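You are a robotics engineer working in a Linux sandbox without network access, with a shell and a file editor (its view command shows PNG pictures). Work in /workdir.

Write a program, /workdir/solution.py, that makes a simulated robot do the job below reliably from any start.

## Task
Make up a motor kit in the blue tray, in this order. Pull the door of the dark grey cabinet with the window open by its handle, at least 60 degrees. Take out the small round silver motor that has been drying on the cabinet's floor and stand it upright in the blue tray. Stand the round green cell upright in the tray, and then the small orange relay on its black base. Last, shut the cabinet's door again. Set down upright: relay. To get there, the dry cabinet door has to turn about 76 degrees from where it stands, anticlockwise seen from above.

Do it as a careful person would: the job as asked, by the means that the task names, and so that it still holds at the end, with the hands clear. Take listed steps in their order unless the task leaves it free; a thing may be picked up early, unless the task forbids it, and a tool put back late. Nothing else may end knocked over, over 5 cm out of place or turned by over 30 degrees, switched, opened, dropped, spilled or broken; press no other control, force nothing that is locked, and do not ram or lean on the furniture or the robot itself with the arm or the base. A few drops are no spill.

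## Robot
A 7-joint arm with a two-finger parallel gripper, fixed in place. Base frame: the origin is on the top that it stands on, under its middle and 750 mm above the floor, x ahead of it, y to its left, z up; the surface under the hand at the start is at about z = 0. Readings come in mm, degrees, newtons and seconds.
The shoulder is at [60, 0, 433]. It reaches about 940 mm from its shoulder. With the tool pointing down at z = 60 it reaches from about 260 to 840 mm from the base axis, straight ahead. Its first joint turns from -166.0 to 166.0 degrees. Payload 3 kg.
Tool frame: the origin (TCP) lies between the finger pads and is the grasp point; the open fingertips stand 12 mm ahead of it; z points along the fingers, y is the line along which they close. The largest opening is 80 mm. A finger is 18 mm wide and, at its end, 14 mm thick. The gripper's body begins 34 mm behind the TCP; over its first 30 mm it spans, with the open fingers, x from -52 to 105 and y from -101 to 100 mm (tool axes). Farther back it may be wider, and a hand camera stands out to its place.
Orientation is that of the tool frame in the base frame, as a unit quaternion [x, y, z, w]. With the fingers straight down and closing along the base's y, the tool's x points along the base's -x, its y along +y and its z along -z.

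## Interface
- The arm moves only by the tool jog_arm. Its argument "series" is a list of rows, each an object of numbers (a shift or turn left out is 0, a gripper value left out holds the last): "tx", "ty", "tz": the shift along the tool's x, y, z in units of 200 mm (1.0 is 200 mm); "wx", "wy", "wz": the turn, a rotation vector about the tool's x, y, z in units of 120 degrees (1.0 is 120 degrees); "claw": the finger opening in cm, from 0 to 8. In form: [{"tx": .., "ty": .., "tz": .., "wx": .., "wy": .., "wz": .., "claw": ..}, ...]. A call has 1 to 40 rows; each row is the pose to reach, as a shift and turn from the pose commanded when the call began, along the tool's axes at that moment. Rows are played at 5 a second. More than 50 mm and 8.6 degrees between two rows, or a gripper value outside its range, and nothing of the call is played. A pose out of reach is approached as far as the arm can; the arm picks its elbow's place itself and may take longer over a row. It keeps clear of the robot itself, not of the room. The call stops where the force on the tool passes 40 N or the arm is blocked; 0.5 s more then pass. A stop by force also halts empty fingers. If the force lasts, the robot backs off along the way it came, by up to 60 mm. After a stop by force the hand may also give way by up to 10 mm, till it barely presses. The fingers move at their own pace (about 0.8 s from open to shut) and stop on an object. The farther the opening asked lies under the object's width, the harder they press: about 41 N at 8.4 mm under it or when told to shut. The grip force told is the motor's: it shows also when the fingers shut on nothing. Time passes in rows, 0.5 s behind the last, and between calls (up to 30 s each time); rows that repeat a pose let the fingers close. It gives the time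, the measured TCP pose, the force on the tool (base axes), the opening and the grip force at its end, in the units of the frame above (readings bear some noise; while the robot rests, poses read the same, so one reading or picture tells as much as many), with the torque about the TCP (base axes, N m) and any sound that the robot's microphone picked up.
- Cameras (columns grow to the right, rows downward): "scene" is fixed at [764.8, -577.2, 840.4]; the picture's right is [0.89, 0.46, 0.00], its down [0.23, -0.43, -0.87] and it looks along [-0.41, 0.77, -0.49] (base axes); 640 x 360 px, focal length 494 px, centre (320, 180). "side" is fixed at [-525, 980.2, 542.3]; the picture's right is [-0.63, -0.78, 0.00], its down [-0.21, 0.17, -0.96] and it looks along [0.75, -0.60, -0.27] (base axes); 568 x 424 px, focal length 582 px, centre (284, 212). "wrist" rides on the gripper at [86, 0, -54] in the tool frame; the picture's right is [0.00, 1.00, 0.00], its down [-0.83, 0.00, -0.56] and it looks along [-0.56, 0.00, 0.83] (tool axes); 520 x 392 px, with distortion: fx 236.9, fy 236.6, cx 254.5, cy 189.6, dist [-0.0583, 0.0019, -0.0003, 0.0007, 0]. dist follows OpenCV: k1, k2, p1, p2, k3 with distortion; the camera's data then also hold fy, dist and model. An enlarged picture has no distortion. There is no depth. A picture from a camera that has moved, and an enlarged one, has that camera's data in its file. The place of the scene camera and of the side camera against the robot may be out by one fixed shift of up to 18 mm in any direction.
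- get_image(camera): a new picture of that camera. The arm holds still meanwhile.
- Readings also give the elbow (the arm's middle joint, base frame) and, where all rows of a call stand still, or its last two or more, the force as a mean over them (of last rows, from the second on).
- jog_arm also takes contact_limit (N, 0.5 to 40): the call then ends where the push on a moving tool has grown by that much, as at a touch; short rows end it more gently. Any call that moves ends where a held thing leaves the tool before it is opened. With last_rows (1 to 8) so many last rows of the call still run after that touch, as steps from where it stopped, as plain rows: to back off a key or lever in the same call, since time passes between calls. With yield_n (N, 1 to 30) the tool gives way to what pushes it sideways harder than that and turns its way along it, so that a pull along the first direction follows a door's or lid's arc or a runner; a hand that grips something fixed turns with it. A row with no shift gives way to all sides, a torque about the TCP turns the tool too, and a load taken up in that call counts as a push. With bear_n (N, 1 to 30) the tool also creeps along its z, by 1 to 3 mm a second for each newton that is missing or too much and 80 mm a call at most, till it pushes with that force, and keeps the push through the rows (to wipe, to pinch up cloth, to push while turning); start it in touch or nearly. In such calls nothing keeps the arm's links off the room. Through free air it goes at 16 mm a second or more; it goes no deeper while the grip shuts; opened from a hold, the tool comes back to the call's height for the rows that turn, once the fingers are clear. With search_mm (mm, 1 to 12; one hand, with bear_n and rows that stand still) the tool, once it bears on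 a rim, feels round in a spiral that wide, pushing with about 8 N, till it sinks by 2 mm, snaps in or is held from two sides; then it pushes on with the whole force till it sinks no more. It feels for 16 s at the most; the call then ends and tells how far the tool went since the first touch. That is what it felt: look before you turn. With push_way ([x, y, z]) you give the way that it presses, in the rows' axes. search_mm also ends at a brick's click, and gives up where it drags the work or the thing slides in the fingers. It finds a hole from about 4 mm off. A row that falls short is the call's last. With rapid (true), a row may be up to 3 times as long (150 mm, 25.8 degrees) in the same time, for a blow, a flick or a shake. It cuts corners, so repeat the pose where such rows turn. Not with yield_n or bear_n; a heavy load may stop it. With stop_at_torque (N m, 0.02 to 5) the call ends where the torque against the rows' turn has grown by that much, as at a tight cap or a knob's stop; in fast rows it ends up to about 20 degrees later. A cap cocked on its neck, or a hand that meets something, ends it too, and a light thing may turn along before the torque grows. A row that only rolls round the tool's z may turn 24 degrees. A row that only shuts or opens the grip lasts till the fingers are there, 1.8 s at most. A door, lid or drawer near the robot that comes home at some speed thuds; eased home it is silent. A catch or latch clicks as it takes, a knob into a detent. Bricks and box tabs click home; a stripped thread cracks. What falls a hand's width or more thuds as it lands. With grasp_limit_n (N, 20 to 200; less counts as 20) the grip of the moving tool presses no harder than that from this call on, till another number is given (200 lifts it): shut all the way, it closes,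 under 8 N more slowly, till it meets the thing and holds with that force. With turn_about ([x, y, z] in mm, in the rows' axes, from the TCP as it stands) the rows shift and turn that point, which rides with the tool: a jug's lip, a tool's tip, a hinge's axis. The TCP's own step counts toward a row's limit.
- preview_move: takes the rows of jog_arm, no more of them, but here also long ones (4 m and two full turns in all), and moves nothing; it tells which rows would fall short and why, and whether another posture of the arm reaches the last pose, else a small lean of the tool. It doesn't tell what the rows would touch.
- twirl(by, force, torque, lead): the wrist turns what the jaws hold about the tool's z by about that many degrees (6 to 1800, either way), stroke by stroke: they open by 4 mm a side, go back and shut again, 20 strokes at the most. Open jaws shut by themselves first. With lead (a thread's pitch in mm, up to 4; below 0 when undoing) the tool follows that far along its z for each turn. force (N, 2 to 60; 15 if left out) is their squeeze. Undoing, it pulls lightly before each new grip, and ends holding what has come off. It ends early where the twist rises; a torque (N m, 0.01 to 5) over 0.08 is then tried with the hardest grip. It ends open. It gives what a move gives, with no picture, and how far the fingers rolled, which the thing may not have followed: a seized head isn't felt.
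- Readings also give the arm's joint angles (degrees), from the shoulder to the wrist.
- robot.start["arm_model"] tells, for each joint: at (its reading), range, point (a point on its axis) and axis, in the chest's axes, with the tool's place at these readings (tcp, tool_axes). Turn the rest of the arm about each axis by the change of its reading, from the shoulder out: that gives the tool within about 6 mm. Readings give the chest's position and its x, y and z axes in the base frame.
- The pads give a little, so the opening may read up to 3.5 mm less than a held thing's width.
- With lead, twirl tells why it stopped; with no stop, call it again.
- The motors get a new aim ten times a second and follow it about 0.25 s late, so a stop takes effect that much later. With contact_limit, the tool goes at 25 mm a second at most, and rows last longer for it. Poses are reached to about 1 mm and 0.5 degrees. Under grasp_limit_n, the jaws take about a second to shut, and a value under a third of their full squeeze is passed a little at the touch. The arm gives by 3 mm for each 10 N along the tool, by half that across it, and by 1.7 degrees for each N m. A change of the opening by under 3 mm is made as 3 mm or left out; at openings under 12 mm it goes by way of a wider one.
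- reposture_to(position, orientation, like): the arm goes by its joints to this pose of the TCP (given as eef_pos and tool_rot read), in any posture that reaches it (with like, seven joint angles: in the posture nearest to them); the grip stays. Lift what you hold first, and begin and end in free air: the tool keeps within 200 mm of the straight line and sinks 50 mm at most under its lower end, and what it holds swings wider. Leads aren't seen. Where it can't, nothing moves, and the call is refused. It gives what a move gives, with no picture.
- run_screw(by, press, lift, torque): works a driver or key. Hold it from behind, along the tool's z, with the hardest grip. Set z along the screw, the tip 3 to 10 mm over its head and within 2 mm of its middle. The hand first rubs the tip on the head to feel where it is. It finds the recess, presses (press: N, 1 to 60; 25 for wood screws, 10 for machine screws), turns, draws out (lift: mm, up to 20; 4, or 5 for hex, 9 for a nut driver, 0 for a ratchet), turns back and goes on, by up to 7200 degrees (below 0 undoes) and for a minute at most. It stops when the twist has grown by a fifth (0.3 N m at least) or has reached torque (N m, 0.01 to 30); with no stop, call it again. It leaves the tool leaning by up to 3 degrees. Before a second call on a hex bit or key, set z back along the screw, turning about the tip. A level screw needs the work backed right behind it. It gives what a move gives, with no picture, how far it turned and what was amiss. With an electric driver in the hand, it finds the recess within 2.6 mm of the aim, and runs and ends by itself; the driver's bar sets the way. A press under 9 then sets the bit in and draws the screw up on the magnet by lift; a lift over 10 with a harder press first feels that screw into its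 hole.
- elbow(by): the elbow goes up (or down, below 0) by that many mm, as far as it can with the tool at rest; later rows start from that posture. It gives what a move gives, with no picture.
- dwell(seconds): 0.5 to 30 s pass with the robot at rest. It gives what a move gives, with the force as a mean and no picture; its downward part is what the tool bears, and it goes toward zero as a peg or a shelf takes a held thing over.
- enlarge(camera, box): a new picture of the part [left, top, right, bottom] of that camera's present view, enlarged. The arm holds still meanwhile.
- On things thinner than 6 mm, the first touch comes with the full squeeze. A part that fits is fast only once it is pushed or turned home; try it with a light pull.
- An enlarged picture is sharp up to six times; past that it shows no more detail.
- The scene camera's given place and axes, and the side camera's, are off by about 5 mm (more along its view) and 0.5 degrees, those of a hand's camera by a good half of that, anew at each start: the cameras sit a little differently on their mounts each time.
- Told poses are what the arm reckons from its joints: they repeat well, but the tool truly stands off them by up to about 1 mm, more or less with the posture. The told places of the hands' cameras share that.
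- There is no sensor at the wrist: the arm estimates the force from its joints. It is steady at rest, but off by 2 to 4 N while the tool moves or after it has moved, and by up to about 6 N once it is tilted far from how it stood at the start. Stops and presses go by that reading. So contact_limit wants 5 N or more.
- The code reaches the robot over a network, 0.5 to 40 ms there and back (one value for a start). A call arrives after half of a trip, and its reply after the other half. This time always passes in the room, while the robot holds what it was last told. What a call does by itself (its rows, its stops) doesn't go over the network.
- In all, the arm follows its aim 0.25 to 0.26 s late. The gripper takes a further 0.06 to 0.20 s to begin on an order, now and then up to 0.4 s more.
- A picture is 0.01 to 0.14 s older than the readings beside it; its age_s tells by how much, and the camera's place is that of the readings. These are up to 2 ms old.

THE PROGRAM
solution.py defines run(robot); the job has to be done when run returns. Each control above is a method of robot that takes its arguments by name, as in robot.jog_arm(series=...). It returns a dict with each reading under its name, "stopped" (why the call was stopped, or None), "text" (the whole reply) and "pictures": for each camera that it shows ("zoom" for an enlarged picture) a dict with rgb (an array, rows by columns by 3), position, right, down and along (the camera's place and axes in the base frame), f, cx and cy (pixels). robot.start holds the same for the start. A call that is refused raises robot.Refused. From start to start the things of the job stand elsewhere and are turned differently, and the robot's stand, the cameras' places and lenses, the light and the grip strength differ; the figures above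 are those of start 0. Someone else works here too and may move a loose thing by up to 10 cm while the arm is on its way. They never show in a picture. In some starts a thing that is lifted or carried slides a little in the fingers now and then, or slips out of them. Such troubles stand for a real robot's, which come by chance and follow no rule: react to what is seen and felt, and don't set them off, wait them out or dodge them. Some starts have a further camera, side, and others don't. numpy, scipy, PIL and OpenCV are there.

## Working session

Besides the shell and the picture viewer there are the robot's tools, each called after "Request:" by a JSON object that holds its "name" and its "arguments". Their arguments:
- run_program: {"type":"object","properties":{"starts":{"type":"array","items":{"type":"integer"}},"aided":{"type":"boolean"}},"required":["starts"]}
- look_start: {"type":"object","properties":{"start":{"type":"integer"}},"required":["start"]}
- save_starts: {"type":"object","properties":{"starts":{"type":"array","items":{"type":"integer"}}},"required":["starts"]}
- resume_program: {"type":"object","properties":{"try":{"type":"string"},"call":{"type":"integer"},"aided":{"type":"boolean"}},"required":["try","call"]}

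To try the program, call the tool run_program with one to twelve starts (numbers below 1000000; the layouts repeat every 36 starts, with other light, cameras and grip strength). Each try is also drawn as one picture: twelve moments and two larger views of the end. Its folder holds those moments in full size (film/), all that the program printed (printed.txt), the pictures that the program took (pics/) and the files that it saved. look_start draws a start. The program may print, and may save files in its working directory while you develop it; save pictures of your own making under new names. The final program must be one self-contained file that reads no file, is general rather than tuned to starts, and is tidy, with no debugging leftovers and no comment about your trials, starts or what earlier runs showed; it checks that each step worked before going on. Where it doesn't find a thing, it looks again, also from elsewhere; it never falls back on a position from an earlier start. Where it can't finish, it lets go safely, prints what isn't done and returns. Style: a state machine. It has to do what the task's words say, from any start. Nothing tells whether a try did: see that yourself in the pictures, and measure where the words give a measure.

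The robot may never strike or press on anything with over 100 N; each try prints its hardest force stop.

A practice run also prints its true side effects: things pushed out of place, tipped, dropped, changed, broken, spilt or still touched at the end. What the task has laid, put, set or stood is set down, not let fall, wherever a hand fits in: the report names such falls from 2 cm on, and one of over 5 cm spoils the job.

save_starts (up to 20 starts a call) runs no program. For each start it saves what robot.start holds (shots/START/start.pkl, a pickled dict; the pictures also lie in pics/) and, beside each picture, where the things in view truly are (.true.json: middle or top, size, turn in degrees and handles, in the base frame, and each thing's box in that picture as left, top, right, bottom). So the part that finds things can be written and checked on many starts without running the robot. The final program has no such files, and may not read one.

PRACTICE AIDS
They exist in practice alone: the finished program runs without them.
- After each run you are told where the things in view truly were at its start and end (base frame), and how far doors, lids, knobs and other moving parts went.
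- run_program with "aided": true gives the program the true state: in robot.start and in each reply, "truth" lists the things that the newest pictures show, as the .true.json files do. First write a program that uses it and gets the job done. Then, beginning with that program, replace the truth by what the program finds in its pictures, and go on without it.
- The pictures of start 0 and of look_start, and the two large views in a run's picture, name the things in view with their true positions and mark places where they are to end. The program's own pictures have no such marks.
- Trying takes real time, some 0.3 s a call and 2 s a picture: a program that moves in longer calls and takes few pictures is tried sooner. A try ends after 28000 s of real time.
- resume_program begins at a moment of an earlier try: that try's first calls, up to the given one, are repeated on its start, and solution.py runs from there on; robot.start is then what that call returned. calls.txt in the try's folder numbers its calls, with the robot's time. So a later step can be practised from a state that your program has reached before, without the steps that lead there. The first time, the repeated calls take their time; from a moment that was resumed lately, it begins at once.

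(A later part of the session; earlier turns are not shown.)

```bash
cd /workdir; cat src/30_plan.py src/35_moves.py
```

```text
# --------------------------------------------------------------------------
# Planning
# --------------------------------------------------------------------------

# Clearance of links, hand, fingers and load in mm: the least accepted, enough, and in travel.
LEAST_GAP = np.array([7.0, 4.0, 1.5, 3.0])
AMPLE_GAP = np.array([50.0, 22.0, 9.0, 15.0])
TRAVEL_GAP = np.array([25.0, 15.0, 12.0, 10.0])
LINKS, HAND = slice(0, 1), slice(1, 4)


@dataclass
class Setting:
    """What the arm has to clear, with the jaws' opening and a load's spheres in the tool frame."""
    boxes: list
    opening: float
    load: np.ndarray = None


@dataclass
class Option:
    """Tool poses to be followed, what they are for and, once planned, the postures at their ends."""
    poses: list
    cost: float = 0.0
    choice: object = None
    posture: np.ndarray = None
    last_posture: np.ndarray = None


def between(a, b, count):
    """`count` poses on the straight way from pose a, left out, to pose b."""
    turn = Rotation.from_matrix(a[1].T @ b[1]).as_rotvec()
    shares = np.arange(1, count + 1) / count
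    turns = a[1] @ Rotation.from_rotvec(shares[:, None] * turn).as_matrix()
    return [(a[0] + (b[0] - a[0]) * share, axes) for share, axes in zip(shares, turns)]


def turn_between(a, b):
    return np.degrees(Rotation.from_matrix(a[1].T @ b[1]).magnitude())


def alike(a, b):
    return np.linalg.norm(a[0] - b[0]) < 7 and turn_between(a, b) < 18


def slide(places, axes):
    """Poses with fixed axes through the places, three to each leg."""
    legs = [np.linspace(a, b, 4)[1:] for a, b in zip(places, places[1:])]
    return [(place, axes) for place in np.vstack([places[0], *legs])]


def crowding(gaps, of=HAND):
    """Cost of clearances: 10 for each that is just acceptable."""
    return 10 * (np.clip((AMPLE_GAP[of] - gaps) / (AMPLE_GAP[of] - LEAST_GAP[of]), 0, None) ** 2).sum(axis=-1)


def hand_costs(gaps):
    return np.where((gaps >= LEAST_GAP[HAND]).all(axis=-1), crowding(gaps), np.inf)


def hand_gaps(place, axes, setting):
    """Clearances of hand, fingers and load at tool poses."""
    gaps = np.full((*place.shape[:-1], 3), 1e3)
    for column, balls in enumerate((np.array(HAND_SPHERES, float), finger_spheres(setting.opening), setting.load)):
        if balls is not None:
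            centres = place[..., None, :] + balls[:, :3] @ axes.swapaxes(-1, -2)
            gaps[..., column] = (distance_to(setting.boxes + OWN_COLUMN, centres) - balls[:, 3]).min(axis=-1)
    return gaps


def stacked(options):
    """The places and the axes of all the Options' poses, as two arrays."""
    return (np.array([[pose[k] for pose in option.poses] for option in options]) for k in (0, 1))


def shortlist(options, settings):
    """The Options that leave room for the hand, cheapest first, with that room counted into their cost."""
    if not options:
        return []
    places, axes = stacked(options)
    gaps, fits = np.full((len(options), 3), 1e3), np.ones(len(options), bool)
    for _, steps in groupby(range(len(settings)), lambda k: id(settings[k])):
        steps = list(steps)
        gaps[fits] = np.minimum(gaps[fits], hand_gaps(places[fits][:, steps], axes[fits][:, steps], settings[steps[0]]).min(axis=1))
        fits = hand_costs(gaps) < np.inf
        if not fits.any():
            break
    kept = [replace(option, cost=option.cost + cost) for option, cost in zip(options, hand_costs(gaps)) if cost < np.inf]
    return sorted(kept, key=lambda option: option.cost)


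def distinct(ranked, count):
    """The first of the ranked Options whose postures differ from each other."""
    kept = []
    for option in ranked:
        if len(kept) < count and all(np.abs(option.posture - other.posture).max() > 25 for other in kept):
            kept.append(option)
    return kept


class Planner:
    """Picks postures and ways that keep the arm, the hand and its load clear."""

    WEIGHTS = np.array([1.0, 1.0, 0.8, 0.8, 0.5, 0.5, 0.3])

    def __init__(self, kinematics):
        self.arm = kinematics
        self.random = np.random.default_rng(0)

    def link_gaps(self, centres, radii, setting):
        wrist = slice(-len(LINK_SPHERES[6]) - 2, None)
        return np.minimum((distance_to(setting.boxes, centres) - radii).min(axis=1),
                          (distance_to(OWN_COLUMN, centres[:, wrist]) - radii[wrist]).min(axis=1))

    def gaps(self, q, setting):
        centres, radii, place, axes = self.arm.spheres(q)
        return np.column_stack([self.link_gaps(centres, radii, setting), hand_gaps(place, axes, setting)])

    def rank(self, options, settings, current, onward=False):
        """The Options that can be followed, with postures, best first. Each step has its Setting.
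        They begin in any posture, or `onward` from the current one."""
        options, ranked, size = shortlist(options, settings), [], 300 if onward else 36
        for first in range(0, len(options), size):
            batch = options[first:first + size]
            if ranked and ranked[0].cost < batch[0].cost + 3:
                break
            ranked += self._followable(batch, settings, current, onward)
            ranked.sort(key=lambda option: option.cost)
        return ranked

    def _followable(self, options, settings, current, onward):
        """Tries scattered postures for the Options, then more round the most promising ones."""
        places, axes = stacked(options)
        owner = np.arange(len(options) if onward else 500) % len(options)
        start = np.tile(current, (len(owner), 1)) if onward else self._guesses(places[owner, 0], axes[owner, 0])
        found = []
        for spread in (0,) if onward else (25, 10, 0):
            if not onward:
                start, miss = self.arm.track(start, places[owner, 0], axes[owner, 0], rounds=8, damping=1e-3, limited=True)
                start, owner = start[miss < 0.5], owner[miss < 0.5]
                if not len(start):
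                    break
            costs, excess, end = self._route_costs(start, places[owner], axes[owner], settings)
            costs += [options[n].cost for n in owner] + 0.025 * np.linalg.norm((start - current) * self.WEIGHTS, axis=1)
            found += [replace(options[owner[n]], cost=costs[n], posture=start[n], last_posture=end[n])
                      for n in np.flatnonzero(excess <= 0)]
            kept = np.argsort(costs + 2 * excess.clip(0))[:24].repeat(4)
            start, owner = start[kept] + self.random.normal(0, spread, (len(kept), 7)), owner[kept]
        return found

    def _guesses(self, place, axes):
        """Rough postures for the poses, with the elbow swung about the line from shoulder to wrist."""
        count = len(place)
        reach = place - WRIST_LENGTH * axes[:, :, 2] - self.arm.shoulder
        length = np.linalg.norm(reach, axis=1)
        bend = np.arccos(np.clip(length / ARM_LENGTH, 0, 1))
        raised = np.column_stack([np.arctan2(reach[:, 1], reach[:, 0]), np.arccos(reach[:, 2] / length) - bend - 0.25])
        swivel = reach / length[:, None] * self.random.normal(0, 1.0, (count, 1))
        upper, elbow = Rotation.from_rotvec(swivel) * Rotation.from_euler("ZY", raised), 2 * bend + 0.45
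        lower = (upper * Rotation.from_rotvec(elbow[:, None] * [0, 1, 0])).inv() * Rotation.from_matrix(axes)
        shoulder, wrist = (turn.as_euler("ZYZ", degrees=True) for turn in (upper, lower))
        for joints, mirrored in ((shoulder, (np.abs(shoulder[:, 2]) > 90) ^ (self.random.random(count) < 0.15)),
                                 (wrist, (wrist[:, 1] < 50) & (self.random.random(count) < 0.5))):
            joints[mirrored] = joints[mirrored] * [1, -1, 1] + [180, 0, 180]
        middle = (self.arm.low + self.arm.high) / 2
        return middle + wrap(np.column_stack([shoulder, np.degrees(elbow), wrist]) - middle)

    def _route_costs(self, q, places, axes, settings):
        """Follows the poses as the arm would. Gives the cost of the links' clearance, joint stops and
        joint speed, how far these overstep what is allowed, and the last posture."""
        gap, margin = np.full(len(q), 1e3), np.full(len(q), 1e3)
        jump, miss, lean = np.zeros(len(q)), np.zeros(len(q)), np.zeros(len(q))
        strides = np.maximum(1, np.linalg.norm(np.diff(places, axis=1, prepend=places[:, :1]), axis=2) / 25)
        for k, setting in enumerate(settings):
            moved, error = self.arm.track(q, places[:, k], axes[:, k])
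            jump, miss, q = np.maximum(jump, np.abs(moved - q).max(axis=1) / strides[:, k]), np.maximum(miss, error), moved
            gap = np.minimum(gap, self.link_gaps(*self.arm.spheres(q)[:2], setting))
            margin = np.minimum(margin, self.arm.margin(q))
            lean = np.maximum(lean, np.abs(np.sin(np.radians(q[:, 1])) * np.sin(np.radians(q[:, 2]))))
        cost = (crowding(gap[:, None], LINKS) + 8 * np.clip(1 - margin / 20, 0, None) ** 2
                + 0.05 * np.clip(jump - 6, 0, None) ** 2 + 5 * lean ** 2)
        return cost, np.max([LEAST_GAP[0] - gap, -margin, miss - 1, jump - 22], axis=0), q

    def way(self, start, goal, setting):
        """Postures that lead from start to goal through free air, or None."""
        ends = list(zip((start, goal), self.gaps(np.array([start, goal]), setting)))

        def clear(a, b):
            return self._leg_is_clear(a, b, setting, ends)

        if clear(start, goal):
            return [goal]
        for spread, count in ((150, 150), (450, 600)):
            corners = self._search(np.vstack([start, goal, self._waypoints(setting, ends, spread, count)]), clear)
            if corners is not None:
                way = [start]
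                while len(corners):
                    far = next(k for k in reversed(range(len(corners))) if k == 0 or clear(way[-1], corners[k]))
                    way.append(corners[far])
                    corners = corners[far + 1:]
                return way[1:]
        return None

    def _search(self, nodes, clear, neighbours=14):
        """The shortest clear chain of nodes from the first to the second. Legs are checked when they come up."""
        lengths = cdist(nodes * self.WEIGHTS, nodes * self.WEIGHTS)
        near = lengths.argsort(axis=1).argsort(axis=1) <= neighbours
        near[:2] = True
        lengths = np.where(near | near.T, lengths ** 1.3, 0)
        graph, checked = csr_matrix(lengths), set()
        for _ in range(500):
            towards = dijkstra(graph, indices=1, return_predecessors=True)[1]
            if towards[0] < 0:
                break
            chain = [0]
            while chain[-1] != 1:
                chain.append(towards[chain[-1]])
            for a, b in zip(chain, chain[1:]):
                if (a, b) not in checked and not clear(nodes[a], nodes[b]):
                    graph[a, b] = graph[b, a] = np.inf
                    break
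                checked.add((a, b))
            else:
                return nodes[chain[1:]]
        return None

    def _is_free(self, q, setting, ends):
        """Which postures keep the clearance for travel; near the way's ends their own is enough."""
        need = TRAVEL_GAP
        for end, gaps in ends:
            need = np.minimum(need, gaps - 2 + 0.3 * np.linalg.norm((q - end) * self.WEIGHTS, axis=1, keepdims=True))
        return (self.gaps(q, setting) >= need).all(axis=1)

    def _leg_is_clear(self, a, b, setting, ends):
        length = np.linalg.norm((b - a) * self.WEIGHTS)
        return all(self._is_free(np.linspace(a, b, 3 + int(length / spacing)), setting, ends).all() for spacing in (9.0, 1.5))

    def _waypoints(self, setting, ends, spread, count):
        """Free postures beside the direct way, with the tool shifted by up to about `spread` mm."""
        (start, _), (goal, _) = ends
        share = np.clip(self.random.uniform(-0.4, 1.4, (5 * count, 1)), 0, 1)
        scale = self.random.uniform(0.05, 1, (len(share), 1))
        q = start + share * (goal - start)
        place, axes, _ = self.arm.forward(q)
        place += spread * scale * self.random.normal([0, 0, 0.6], 0.5, place.shape)
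        q, _ = self.arm.track(q, place, axes, rounds=6, damping=1e-2, limited=True)
        q += spread / 20 * scale * self.random.normal(size=q.shape)
        return q[self._is_free(q, setting, ends) & (self.arm.margin(q) > 4)][:count]


# --------------------------------------------------------------------------
# The moves of the job, each as Options with their Settings
# --------------------------------------------------------------------------

CAMERA_PLACE = np.array([86.0, 0.0, -54.0])
CAMERA_PITCH = 34.0
# The rows of the wrist picture that the fingers leave free, and how far their middle lies off the camera's axis.
FREE_ROWS, FREE_ROWS_OFFSET = 250, 12.0
HANDLE_OPENING = 32.0
PICK_PLAYS, RELEASE_PLAY = (24.0, 16.0), 14.0
LOWEST_TCP = 17.0
HOVER = 42.0
LEANS = (0, -10, 10, -20, 20, -30, 30, -40, 38, -50, 45, -60, -67, -75)
LYING_TILTS = (0, -12, 12, -23, 20, 25, 30, -35, -45, -52, -58)
SLOTS = [np.array([x, y, TRAY_FLOOR]) for x in (-46, -23, 0, 23, 46) for y in (-30, 0, 30)]
# Spots on the bare strip of bench in front of the cabinet, in its frame.
BENCH_SPOTS = [np.array([x, y, 0.0]) for x in range(-440, -90, 70) for y in (160, 225, 290)]


@dataclass
class Hold:
    """How a part sits in the hand: its width between the jaws, and the tool's pose in its frame."""
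    part: Part
    width: float
    place: np.ndarray
    axes: np.ndarray
    cost: float

    @property
    def lean(self):
        """How far the fingers point away from straight down when the part is upright."""
        return np.degrees(np.arccos(-self.axes[2, 2]))

    @property
    def can_stand(self):
        return abs(self.axes[2, 1]) < 0.1 and self.lean < 76

    def pose_at(self, frame):
        return frame.to_base(self.place), frame.axes @ self.axes

    def spheres(self, sag=0.0):
        centres = np.linspace(12 - sag, self.part.size[2] - 10, 4)[:, None] * UP
        return np.column_stack([(centres - self.place) @ self.axes, np.full(4, self.part.size[0] / 2 + 1)])


def upright_holds(part):
    """The ways to hold a part that stands, the best first. A round part is held at a slant:
    in line with the fingers it can wedge itself into the pads' grooves."""
    slant = 20 * part.is_round
    holds = [Hold(part, width, height * UP, hand(90 * (side == 0), lean),
                  abs(abs(lean) - slant) / 6 + (height - part.grips[0][2]) / 2 + 8 * (side == 0) + 25 * (abs(lean) < slant))
             for side, width, height in part.grips for lean in LEANS]
    return sorted(holds, key=lambda hold: hold.cost)


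def lying_holds(room, part):
    """The ways to hold a part that lies, with room for the hand, the best first. Some only serve to shift it:
    near its foot, from end to end, or askew."""
    frame, length = room.parts[part], part.size[2]
    floor = room.floor_under(room.middle_of(part))[2]
    grips = [*part.grips, (2, length, length / 2)] + [(1, part.grips[0][1], height) for height in (9, 17)] * part.is_round
    holds = []
    for (side, width, height), askew in product(grips, (0, 22, -22)):
        found = []
        for yaw, tilt, rise in product(range(0, 360, 90), LYING_TILTS, (1.5, 5)):
            axes = frame.axes.T @ hand(frame.yaw + yaw + askew, tilt)
            if abs(axes[side, 1]) > 0.85:
                place = frame.to_local(np.r_[frame.to_base(height * UP)[:2], floor + LOWEST_TCP + rise])
                cost = abs(tilt) / 12 + rise + abs(height - 0.6 * length) / 4 + 8 * (side != 1) + abs(askew) / 2
                found.append(Hold(part, width + abs(askew) / 6, place, axes, cost))
        if found:
            places, axes = (np.array(column) for column in zip(*(hold.pose_at(frame) for hold in found)))
            setting = Setting(room.boxes(without=part) + room.floors(), found[0].width + PICK_PLAYS[-1])
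            holds += [hold for hold, cost in zip(found, hand_costs(hand_gaps(places, axes, setting))) if cost < np.inf]
    return sorted(holds, key=lambda hold: hold.cost)


def views(room, target, yaws, pitches, distances, setting):
    """Poses that show the target in the wrist picture; earlier values are preferred."""
    hiders = STAND + [box for shape, frame in room.things() if shape not in KIT for box in shape.boxes(frame)]
    options = []
    for (i, yaw), (j, pitch), (k, distance) in product(enumerate(yaws), enumerate(pitches), enumerate(distances)):
        eye = target - distance * hand(yaw, pitch)[:, 2]
        axes = hand(yaw, pitch + FREE_ROWS_OFFSET - CAMERA_PITCH)
        hidden = distance_to(hiders, np.linspace(eye, target, 60)[:-12]).min() < 5
        options.append(Option([(eye - axes @ CAMERA_PLACE, axes)], 0.5 * i + 2 * j + 2 * k + 30 * hidden))
    return options, [setting]


def retreats(pose, setting):
    """A hand's width away from where the tool is: back, up, or in between."""
    place, axes = pose
    back, level = -axes[:, 2], -axes[:, 2] * [1, 1, 0]
    ways = [length * unit(way) for length in (60, 30) for way in (back, back + UP, UP, level + 0.2 * UP)]
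    return [Option([(place + way / 2, axes), (place + way, axes)], n) for n, way in enumerate(ways)], [setting] * 2


def handle_pose(door, tilt, rise, lead):
    return door.to_base(HANDLE + rise * UP), hand(door.yaw + lead, tilt)


def swings(room, goal):
    """Onto the door's handle, round the hinge to the goal angle, and off again."""
    angles = np.linspace(room.door_angle, goal, 21)
    options = []
    for (tilt, rise), lead in product(((35, 40), (45, 20), (45, 0), (52, -20), (55, 10)), (0, 8, 15, 20, 25)):
        arc = [handle_pose(room.cabinet.turned(angle), tilt, rise, lead) for angle in angles]
        onto, off = ([(place - back * axes[:, 2], axes) for back in (22, 45)] for place, axes in (arc[0], arc[-1]))
        options.append(Option(onto[::-1] + arc + off, choice=(tilt, rise, lead)))
    steps = np.r_[angles[0], angles[0], angles, goal, goal]
    return options, [Setting(replace(room, door_angle=angle).boxes() + BENCH_TOP, HANDLE_OPENING) for angle in steps]


def picks(room, hold, play):
    """Onto a part with the jaws `play` mm wider than it, up a little and away with it."""
    part, frame = hold.part, room.parts[hold.part]
    options = []
    for turn in range(0, 360, 10) if frame.upright else (0,):
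        askew = 0 if part.is_round else abs(wrap(turn, 180))
        if askew > 30:
            continue
        place, axes = hold.pose_at(frame.turned(turn))
        lifted = place + 8 * UP
        before, away = place - 70 * axes[:, 2], lifted + 19 * UP - 20 * axes[:, 2]
        if room.in_cabinet(place):
            away = lifted - (room.cabinet.to_local(place)[0] + 30) * room.cabinet.axes[:, 0]
            if axes[2, 0] > 0.57:
                before = place - 55 * unit(axes[:, 2] * [1, 1, 0.3])
        cost = hold.cost + askew / 4 + (PICK_PLAYS[0] - play)
        options.append(Option(slide([before, place, lifted, away], axes), cost, (hold, play)))
    boxes = room.boxes(without=part) + room.floors()
    return options, [Setting(boxes, hold.width + play)] * 4 + [Setting(boxes, hold.width)] * 6


def strokes(room, part):
    """With shut jaws onto the top of a part that lies hemmed in, and on towards its free side, to roll it there."""
    frame = room.parts[part]
    top = np.r_[frame.to_base(0.42 * part.size[2] * UP)[:2], frame.to_base(part.corners)[:, 2].max()]
    boxes = room.boxes(without=part)
    options = []
    for side, turn in product((90, -90), (0, 180)):
        way = spin(frame.yaw + side)[:, 0]
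        touch = top + FINGERTIP * UP + way
        places = [touch + 45 * UP, touch, touch + 11 * way + UP, touch + 24 * way + 9 * UP, touch + 24 * way + 45 * UP]
        free = distance_to(boxes, [room.middle_of(part) + 30 * way])[0]
        options.append(Option(slide(places, hand(frame.yaw + side + turn)), 130 - 3 * free))
    return options, [Setting(boxes, 0.0)] * 13


def placings(room, hold, berths):
    """Down into one of the berths, each a frame for the part with its cost, and back with the jaws opened."""
    options = []
    for frame, cost in berths:
        place, axes = hold.pose_at(frame)
        down, back = slide([place + HOVER * UP, place], axes), slide([place, place + 30 * UP - 40 * axes[:, 2]], axes)
        options.append(Option(down + back, cost, frame))
    boxes = room.boxes(without=hold.part)
    loaded, empty = Setting(boxes, hold.width, hold.spheres()), Setting(boxes + room.floors(), hold.width + RELEASE_PLAY)
    return options, [loaded] * 4 + [empty] * 4


def standing(room, spots, costs):
    return [(Frame(spot, room.tray.yaw + yaw), cost) for spot, cost in zip(spots, costs) for yaw in range(0, 360, 15)]


def tray_berths(room, part):
    """Berths in the tray, weighed by how little room they leave for the relay's low grip."""
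    spots = room.tray.to_base(SLOTS)
    costs = np.zeros(len(spots))
    if part is not RELAY and not room.stands_in_tray(RELAY):
        low = upright_holds(RELAY)[0]
        poses = [low.pose_at(frame) for frame, _ in standing(room, spots, costs)]
        place, axes = (np.array(column) for column in zip(*poses))
        setting = Setting(room.boxes(without=part), low.width + RELEASE_PLAY, low.spheres())
        gaps = hand_gaps(place, axes, setting)
        for n, spot in enumerate(spots):
            taken = hand_gaps(place, axes, replace(setting, boxes=part.boxes(Frame(spot))))
            costs[n] = -4 * np.log(1e-4 + np.exp(-hand_costs(np.minimum(gaps, taken)) / 3).sum())
    return standing(room, spots, costs - costs.min())


def bench_spots(room, part):
    """Spots on the bench and their costs: the further from other things the better."""
    spots = [spot for spot in room.cabinet.to_base(BENCH_SPOTS) if not room.in_tray(spot)]
    return spots, (130 - distance_to(room.boxes(without=part), spots + 25 * UP)) / 10


def bench_berths(room, part):
    """Berths on the bench. A squat part may also be set on the edge of its foot, from where it settles upright."""
    berths = standing(room, *bench_spots(room, part))
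    rests = [] if part.is_round else [tipped(20) @ spin(roll) for roll in range(0, 360, 90)]
    return berths + [(part.resting(frame.origin, frame.yaw, rest), cost + 5) for frame, cost in berths for rest in rests]


def lying_berths(room, part, rank):
    """Berths for a part that stays lying, from which the arm can then take it so as to stand it up."""
    berths = []
    for yaw in range(0, 360, 30):
        options = []
        for spot, cost in zip(*bench_spots(room, part)):
            frame = part.resting(spot, room.cabinet.yaw + yaw, room.parts[part].rest)
            place = np.r_[frame.to_base(part.grips[-1][2] * UP)[:2], LOWEST_TCP + 1.5]
            for axes in (hand(frame.yaw + 180, 25), hand(frame.yaw, -52)):
                options.append(Option(slide([place - 70 * axes[:, 2], place], axes), cost, frame))
        ranked = rank(options, [Setting(room.boxes(without=part) + BENCH_TOP, part.size[0] + PICK_PLAYS[0])] * 4)
        berths += {id(option.choice): (option.choice, option.cost) for option in reversed(ranked)}.values()
    return berths


def carries(room, hold, start, berths):
    """From the start pose to the likeliest of the berths, low over the bench where there is room."""
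    options, settings = placings(room, hold, berths)
    for option in options:
        option.cost += turn_between(start, option.poses[0]) / 30
    ways = []
    for placing in shortlist(options, settings)[:60]:
        hover = placing.poses[0]
        across = spin(heading(hover[0] - start[0]))[:, 1]
        turning = [axes for _, axes in between(start, hover, 18)]
        for rise, aside in product((0, 30, 70), (0, 70, -70, 160, -160)):
            first, last = (np.r_[place[:2], hover[0][2] + rise] for place, _ in (start, hover))
            bend = (first + last) / 2 + aside * across
            level = [*np.linspace(first, bend, 10)[1:], *np.linspace(bend, last, 10)[1:]]
            poses = [(first, start[1]), *zip(level, turning), *placing.poses]
            ways.append(Option(poses, placing.cost + rise / 5 + abs(aside) / 70, placing.choice))
    aloft = Setting(room.boxes(without=hold.part) + BENCH_FLATS, hold.width, hold.spheres(sag=5))
    return ways, [aloft] * 19 + settings
```

```bash
cd /workdir; cat src/40_robot.py src/50_vision.py
```

```text
# --------------------------------------------------------------------------
# Driving the robot
# --------------------------------------------------------------------------

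class Setback(Exception):
    """A step did not work out."""


class Arm:
    """The robot's controls, in poses of the base frame."""

    def __init__(self, robot):
        self.robot = robot
        self.kinematics = Kinematics(robot.start)
        self.planner = Planner(self.kinematics)
        self.held_width = None
        self._note(robot.start)

    def _note(self, reply):
        self.place = np.array(reply["eef_pos"], float)
        self.axes = Rotation.from_quat(reply["tool_rot"]).as_matrix()
        self.joints = np.array(reply["joint angles"], float)
        self.force = np.array(reply["contact_force"], float)
        self.opening = reply["opening"]
        self.stopped = reply.get("stopped")
        self.clicked = "click" in reply.get("text", "")
        if self.held_width and self.opening < self.held_width - 7:
            self.held_width = None
            raise Setback("what the jaws held has slipped")

    @property
    def pose(self):
        return self.place, self.axes

    def follow(self, poses, origin=None, **options):
        """Plays poses as rows, counted from `origin` or else the measured pose. False if stopped."""
        place, axes = origin or self.pose
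        rows = []
        for goal_place, goal_axes in poses:
            shift = axes.T @ (goal_place - place) / 200
            turn = Rotation.from_matrix(axes.T @ goal_axes).as_rotvec(degrees=True) / 120
            rows.append(dict(zip(("tx", "ty", "tz", "wx", "wy", "wz"), map(float, (*shift, *turn)))))
        self._note(self.robot.jog_arm(series=rows, **options))
        return not self.stopped

    def trace(self, poses, step=12.0, **options):
        """Straight from pose to pose, at most `step` mm to a row. False if stopped."""
        rows = [self.pose]
        for place, axes in poses:
            turn = turn_between(rows[-1], (place, axes))
            rows += between(rows[-1], (place, axes), 1 + int(max(np.linalg.norm(place - rows[-1][0]) / step, turn / 5)))
        rows = rows[1:] + rows[-1:]
        return all(self.follow(rows[k:k + 40], **options) for k in range(0, len(rows), 40))

    def move(self, *poses, **options):
        """Like trace, for moves that should touch nothing."""
        if not self.trace(poses, **options):
            raise Setback(f"the hand was stopped ({self.stopped})")

    def feel_down(self, place):
        """Slowly down to the place, or till something bears the hand's load. True at a touch."""
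        touches = []
        while len(touches) < 5 and not self.trace([(place, self.axes)], step=1.5, contact_limit=6):
            if touches and abs(touches[-1] - self.place[2]) < 2:
                break
            touches.append(self.place[2])
            self.trace([(self.place + 3 * UP, self.axes)], step=2)
        return bool(self.stopped)

    def open(self, opening):
        self.held_width = None
        self._note(self.robot.jog_arm(series=[{"claw": float(opening) / 10}] * 2))
        if self.opening < opening - 6:
            raise Setback("the jaws did not open")

    def grip(self, width):
        """Shuts the jaws on a thing of that width, and watches from then on that it stays."""
        self._note(self.robot.jog_arm(series=[{"claw": 0.0}] * 2))
        if not -5 < self.opening - width < 9:
            raise Setback(f"the jaws shut to {self.opening:.0f} mm, not to {width:.0f} mm")
        self.held_width = width

    def rank(self, options, settings, onward=False):
        return self.planner.rank(options, settings, self.joints, onward)

    def begin(self, ranked, setting):
        """Travels to the beginning of the first of the ranked Options that has a free way, and returns it."""
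        for option in distinct(ranked, 4):
            way = self.planner.way(self.joints, option.posture, setting)
            if way:
                for corner in way:
                    self._travel(corner)
                return option
        raise Setback("there is no free way for the arm" if ranked else "the arm has no room there")

    def _travel(self, goal):
        """To a posture, in hops short enough to stay on the planned way, and gently with a load."""
        hop = 15 if self.held_width else 45
        count = 1 + int(np.linalg.norm((goal - self.joints) * Planner.WEIGHTS) / hop)
        for q in np.linspace(self.joints, goal, count + 1)[1:]:
            (place,), (axes,), _ = self.kinematics.forward(q)
            try:
                self._note(self.robot.reposture_to(position=place.tolist(), like=q.tolist(),
                                                   orientation=Rotation.from_matrix(axes).as_quat().tolist()))
            except self.robot.Refused:
                self.move(*((p[0], a[0]) for p, a, _ in map(self.kinematics.forward, np.linspace(self.joints, q, 5)[1:])))
            if self.stopped or np.abs(self.joints - q).max() > 25:
                raise Setback(f"the arm did not get along its way ({self.stopped or 'it took another posture'})")


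# --------------------------------------------------------------------------
# Seeing: a shape is drawn as the camera would see it, and matched by edges and colour
# --------------------------------------------------------------------------

EDGE_SHARE = 0.6
GRAIN = 0.012


def ramp(values, start, end):
    return np.clip((values - start) / (end - start), 0, 1)


def colour_map(rgb, colour):
    """How well each pixel fits the colour, from 0 to 1."""
    red, green, blue = np.log(rgb + 6).transpose(2, 0, 1)
    if colour == "green":
        return ramp(np.minimum(green - red, green - blue + 0.05), 0.05, 0.25)
    if colour == "blue":
        return ramp(blue - green, 0.25, 0.42) * ramp(blue - red, 0.3, 0.5)
    if colour == "orange":
        return ramp(red - blue, 0.55, 0.95) * ramp(red - green, 0.0, 0.15)
    if colour == "pale":
        return ramp(rgb.min(axis=2), 45, 85)
    if colour == "dark":
        return ramp(rgb[..., 0], 135, 75) * ramp(np.abs(blue - red), 0.6, 0.4)
    return ramp(rgb.max(axis=2), 85, 45)


def edge_map(image):
    """Edges of any contrast, as their strength times the cosine and sine of twice their direction."""
    shape = (*image.shape[:2], -1)
    image = cv2.GaussianBlur(image, (0, 0), 0.9)
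    gx, gy = (cv2.Sobel(image, cv2.CV_32F, *order, scale=1 / 8).reshape(shape) for order in ((1, 0), (0, 1)))
    xx, yy, xy = ((a * b).mean(axis=2) for a, b in ((gx, gx), (gy, gy), (gx, gy)))
    scale = 0.5 * (xx + yy) + 1.2 * cv2.GaussianBlur(xx + yy, (0, 0), 2.0) + GRAIN ** 2
    return np.dstack([(xx - yy) / scale, 2 * xy / scale])


def cast(shape, frame, eye, rays):
    """Where rays first meet a shape, in ray lengths, and on which face: 3 times the solid's number plus an axis."""
    start = frame.to_local(eye).astype(np.float32)
    rays = np.ascontiguousarray((rays @ frame.axes.astype(np.float32)).transpose(2, 0, 1))
    depth, face = np.full(rays.shape[1:], np.inf, np.float32), np.full(rays.shape[1:], -1)
    with np.errstate(divide="ignore", invalid="ignore"):
        for n, solid in enumerate(shape.solids):
            low, high = np.float32(solid.low) - start, np.float32(solid.high) - start
            a, b = low[:, None, None] / rays, high[:, None, None] / rays
            enter, leave = np.minimum(a, b), np.maximum(a, b)
            if solid.is_round:
                (x, y, _), radius = (low + high) / 2, (high[0] - low[0]) / 2
                flat, towards = rays[0] ** 2 + rays[1] ** 2, rays[0] * x + rays[1] * y
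                root = np.sqrt(towards ** 2 - flat * (x * x + y * y - radius ** 2))
                enter[:2], leave[:2] = (towards - root) / flat, (towards + root) / flat
            first = enter.max(axis=0)
            hit = (first > 0) & (first < np.minimum(leave.min(axis=0), depth))
            depth[hit], face[hit] = first[hit], 3 * n + enter[:, hit].argmax(axis=0)
    return depth, face


class Picture:
    """A camera's picture. `rows` limits the part in use; `correction` shifts the camera along its own axes."""

    def __init__(self, data, rows=None, correction=(0, 0, 0)):
        self.rgb = np.asarray(data["rgb"], np.float32)[:rows]
        self.axes = np.array([data["right"], data["down"], data["along"]], float).T
        self.eye = np.array(data["position"], float) + self.axes @ correction
        self.focal = np.array([data["f"], data.get("fy") or data["f"]])
        self.centre = np.array([data["cx"], data["cy"]]) - 0.5
        self.k1, self.k2 = (0, 0) if data.get("dist") is None else data["dist"][:2]

    def pixels(self, points):
        """Where points show, and whether they are within the picture."""
        local = (points - self.eye) @ self.axes
        flat = np.clip(local[..., :2] / np.maximum(local[..., 2:], 1e-3), -1.5, 1.5)
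        square = (flat ** 2).sum(axis=-1, keepdims=True)
        pixels = self.centre + self.focal * flat * (1 + self.k1 * square + self.k2 * square ** 2)
        inside = (pixels >= 0) & (pixels <= np.array(self.rgb.shape[1::-1]) - 1)
        return pixels.astype(np.float32), inside.all(axis=-1) & (local[..., 2] > 0)


class Patch:
    """A picture round a point, redrawn as if looked at squarely, with `scale` mm to a pixel."""

    def __init__(self, picture, centre, half, scale, colours, hiders):
        self.eye, self.half, self.scale, self.colours = picture.eye, half, scale, colours
        self.distance = np.linalg.norm(centre - self.eye)
        along = (centre - self.eye) / self.distance
        right = np.cross(picture.axes[:, 1], along)
        right /= np.linalg.norm(right)
        self.axes = np.column_stack([right, np.cross(along, right), along])
        x, y = np.meshgrid(*[np.arange(-half, half + 1) * scale] * 2)
        self.rays = np.float32(np.dstack([x, y, np.full_like(x, self.distance, float)]) @ self.axes.T)
        pixels, self.shown = picture.pixels(self.eye + self.rays)
        shrink = scale * picture.focal[0] / self.distance
        rgb = cv2.GaussianBlur(picture.rgb, (0, 0), 0.4 * shrink) if shrink > 1.3 else picture.rgb
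        self.rgb = cv2.remap(rgb, pixels, None, cv2.INTER_CUBIC, borderMode=cv2.BORDER_REPLICATE).clip(0, 255)
        for shape, frame in hiders:
            self.shown &= cast(shape, frame, self.eye, self.rays)[0] > 1 - 30 / self.distance
        tints = [colour_map(self.rgb, colour) - 0.5 for colour in colours]
        self.features = np.float32(np.dstack([edge_map(np.log(self.rgb + 15)), *tints]) * self.shown[..., None])

    def template(self, shape, frame, half):
        """Weights for the features, whose sum is near 1 where the shape is and near 0 elsewhere."""
        inner = slice(self.half - half, self.half + half + 1)
        face = cast(shape, frame, self.eye, self.rays[inner, inner])[1]
        edges = edge_map(np.float32(face))
        tints = []
        for colour in self.colours:
            own = np.array([solid.colour == colour for solid in shape.solids] + [False])[face // 3]
            beside = ~own & (cv2.dilate(np.uint8(own), cv2.getStructuringElement(cv2.MORPH_ELLIPSE, (11, 11))) > 0)
            tints.append((own - beside * own.sum() / (beside.sum() + 1)) / (np.sqrt(own.sum()) + 1))
        weight = (1 - EDGE_SHARE) / (sum(tint.clip(0).sum() for tint in tints) + 1e-6)
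        return np.float32(np.dstack([EDGE_SHARE * edges / ((edges ** 2).sum() + 1e-6), *(weight * t for t in tints)]))

    def scores(self, shape, frame, half, points):
        """How well the shape fits when it is moved from the patch's centre to each of the points."""
        response = cv2.matchTemplate(self.features, self.template(shape, frame, half), cv2.TM_CCORR)
        local = (points - self.eye) @ self.axes
        pixels = local[:, :2] / local[:, 2:] * self.distance / self.scale + self.half - half
        return cv2.remap(response, np.float32(pixels[None]), None, cv2.INTER_CUBIC, borderMode=cv2.BORDER_REPLICATE)[0]


@dataclass
class Sighting:
    score: float
    frame: Frame


def best(sightings):
    return max(sightings, key=lambda sighting: sighting.score, default=Sighting(0.0, None))


def match(pictures, shape, frames, reach, scale, hiders=(), plane=np.eye(3)[:2]):
    """The best fit of each of the frames when it may shift by up to `reach` along the plane."""
    centre, radius = np.mean([frame.to_base(shape.middle) for frame in frames], axis=0), np.linalg.norm(shape.size) / 2
    steps = np.arange(-reach, reach + 1e-6, scale / 2 if reach < 12 * scale else scale)
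    shifts = np.array(list(product(steps, steps))) @ plane
    colours = sorted({solid.colour for solid in shape.solids} - {None})
    scores = np.zeros((len(frames), len(shifts)))
    for picture in pictures:
        half = int(radius / scale / np.sqrt(max(1 - (radius / np.linalg.norm(centre - picture.eye)) ** 2, 0.4))) + 4
        patch = Patch(picture, centre, half + 3 + int(1.4 * reach / scale), scale, colours, hiders)
        if patch.shown.any():
            scores += [patch.scores(shape, frame, half, centre + shifts) for frame in frames]
    return [Sighting(row.max() / len(pictures), frame.shifted(shifts[row.argmax()])) for frame, row in zip(frames, scores)]


def refine(pictures, shape, frame, steps, hiders=()):
    """Homes in on a shape; each step gives the reach, the scale and the turns to try."""
    for reach, scale, turns in steps:
        sighting = best(match(pictures, shape, [frame.turned(turn, shape.middle) for turn in turns], reach, scale, hiders))
        frame = sighting.frame
    return sighting


def leading(sightings, shape, count):
    """The best sightings that differ from each other, best first."""
    kept, outlines = [], []
    for sighting in sorted(sightings, key=lambda sighting: -sighting.score):
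        corners = sighting.frame.to_base(shape.corners)
        if len(kept) < count and all(np.abs(corners - other).max() > shape.size.max() / 2 for other in outlines):
            kept.append(sighting)
            outlines.append(corners)
    return kept


def tiles(room, pictures, around, radius, step):
    """Spots on the bench and the cabinet's floor that show in the pictures, within the radius."""
    xs, ys = 10 + step * (np.arange(-int(1000 / step), int(280 / step)) + 0.5), np.arange(-200, 400, step)
    spots = [room.floor_under(room.cabinet.to_base((x, y, 0))) for x, y in product(xs, ys)]
    return [spot for spot in spots if np.linalg.norm((spot - around)[:2]) < radius + 0.7 * step
            and (room.door_angle > 30 or not room.in_cabinet(spot)) and any(p.pixels(spot)[1] for p in pictures)]


def camera_correction(picture, opening):
    """How far the wrist camera sits from its told place, along its axes, as the fingers in its picture show."""
    pad, back = opening / 2 + np.array([0, 9.4]), opening / 2 + np.array([9.4, 13.2])
    fingers = Shape(*(Solid((-8.8, min(side * y), -4.5), (8.8, max(side * y), 13), colour)
                      for side in (-1, 1) for y, colour in ((pad, "dark"), (back, None))))
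    axes = picture.axes @ spin(-90) @ hand(0, CAMERA_PITCH).T @ hand(0, 0)
    tcp = picture.eye - axes @ CAMERA_PLACE
    along = (tcp - picture.eye) / np.linalg.norm(CAMERA_PLACE)
    frames = [Frame(tcp + depth * along, 0, axes) for depth in np.arange(-12, 12.1, 0.75)]
    seen = best(match([picture], fingers, frames, 9, 0.5, plane=np.array([axes[:, 1], np.cross(along, axes[:, 1])])))
    return (tcp - seen.frame.origin) @ picture.axes if seen.score > 0.25 else np.zeros(3)


def locate_cabinet(pictures):
    """Searches all round the robot for a cabinet whose door is turned its way."""
    found = []
    for x, y in product(range(-1120, 1121, 160), repeat=2):
        if 500 < np.hypot(x, y) < 1150:
            frames = [CABINET.resting(np.array([x, y, 0]), heading((x, y)) + turn) for turn in range(-60, 61, 12)]
            found += match(pictures, CABINET, frames, 96, 12)
    steps = ((60, 10, range(-12, 13, 6)), (20, 6, range(-4, 5, 2)))
    return best(refine(pictures, CABINET, seen.frame, steps) for seen in leading(found, CABINET, 6))


def measure_cabinet(picture, guess):
    steps = ((44, 4, range(-12, 13, 3)), (8, 2, range(-2, 3)), (3, 1.2, np.arange(-0.6, 0.7, 0.3)))
    return refine([picture], CABINET_PANEL, guess, steps)


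def measure_door(picture, room, angles):
    """The angle, out of those given, at which the door fits the picture best, and by how much it beats the rest."""
    scores = [match([picture], DOOR, [room.cabinet.turned(angle)], 1.5, 1.5)[0].score for angle in angles]
    return angles[np.argmax(scores)], max(scores) - np.median(scores)


def find_tray(pictures, room, around, radius):
    hiders = [(CABINET_WALLS, room.cabinet), (DOOR, room.door), (STAND_PLATE, BASE)]
    found = []
    for spot in tiles(room, pictures, around, radius, 80):
        if not room.in_cabinet(spot):
            frames = [Frame(spot * [1, 1, 0], yaw) for yaw in range(0, 180, 15)]
            found += match(pictures, TRAY, frames, 52, 4, hiders)
    steps = ((24, 3, (-10, -5, 0, 5, 10)), (6, 1.5, (-3, -1.5, 0, 1.5, 3)), (2, 1, (-0.7, 0, 0.7)))
    return best(refine(pictures, TRAY, seen.frame, steps, hiders) for seen in leading(found, TRAY, 3))


def fit_part(pictures, room, part, frame, reach=10):
    """Homes in on a part that is about where the frame says."""
    turns = (0,) if part.is_round and frame.upright else np.arange(-2, 3)
    frame = part.resting(room.floor_under(frame.to_base(part.middle)), frame.yaw, frame.rest)
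    steps = ((reach, 1, 8 * np.array(turns)), (3, 0.7, 2.5 * np.array(turns)))
    return refine(pictures, part, frame, steps, room.things(without=part) + [(STAND_PLATE, BASE)])


def possible(room, part, sightings):
    """The sightings that do not put the part into some other thing."""
    if not sightings:
        return []
    cores = [seen.frame.to_base(np.linspace(9, part.size[2] - 9, 3)[:, None] * UP) for seen in sightings]
    others = [box for shape, frame in room.things(without=part) for box in shape.boxes(frame)]
    return [seen for seen, gap in zip(sightings, distance_to(others, cores).min(axis=1)) if gap > 5]


def find_part(pictures, room, part, around, radius, may_lie):
    """The fits of a part within the radius and clear of other things, best first: upright or, if it may, lying."""
    poses = [(yaw, np.eye(3)) for yaw in range(0, 360, 360 if part.is_round else 24)]
    if may_lie:
        poses += product(range(0, 360, 24), part.lying_rests)
    hiders = room.things(without=part) + [(STAND_PLATE, BASE)]
    found = []
    for spot in tiles(room, pictures, around, radius, 56):
        for upright in (True, False)[:1 + may_lie]:
            frames = [part.resting(spot, yaw, rest) for yaw, rest in poses if (rest[2, 2] > 0.9) == upright]
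            found += match(pictures, part, frames, 36, 1.5, hiders)
    found = leading(possible(room, part, found), part, 12)
    return leading(possible(room, part, [fit_part(pictures, room, part, seen.frame) for seen in found]), part, 12)
```

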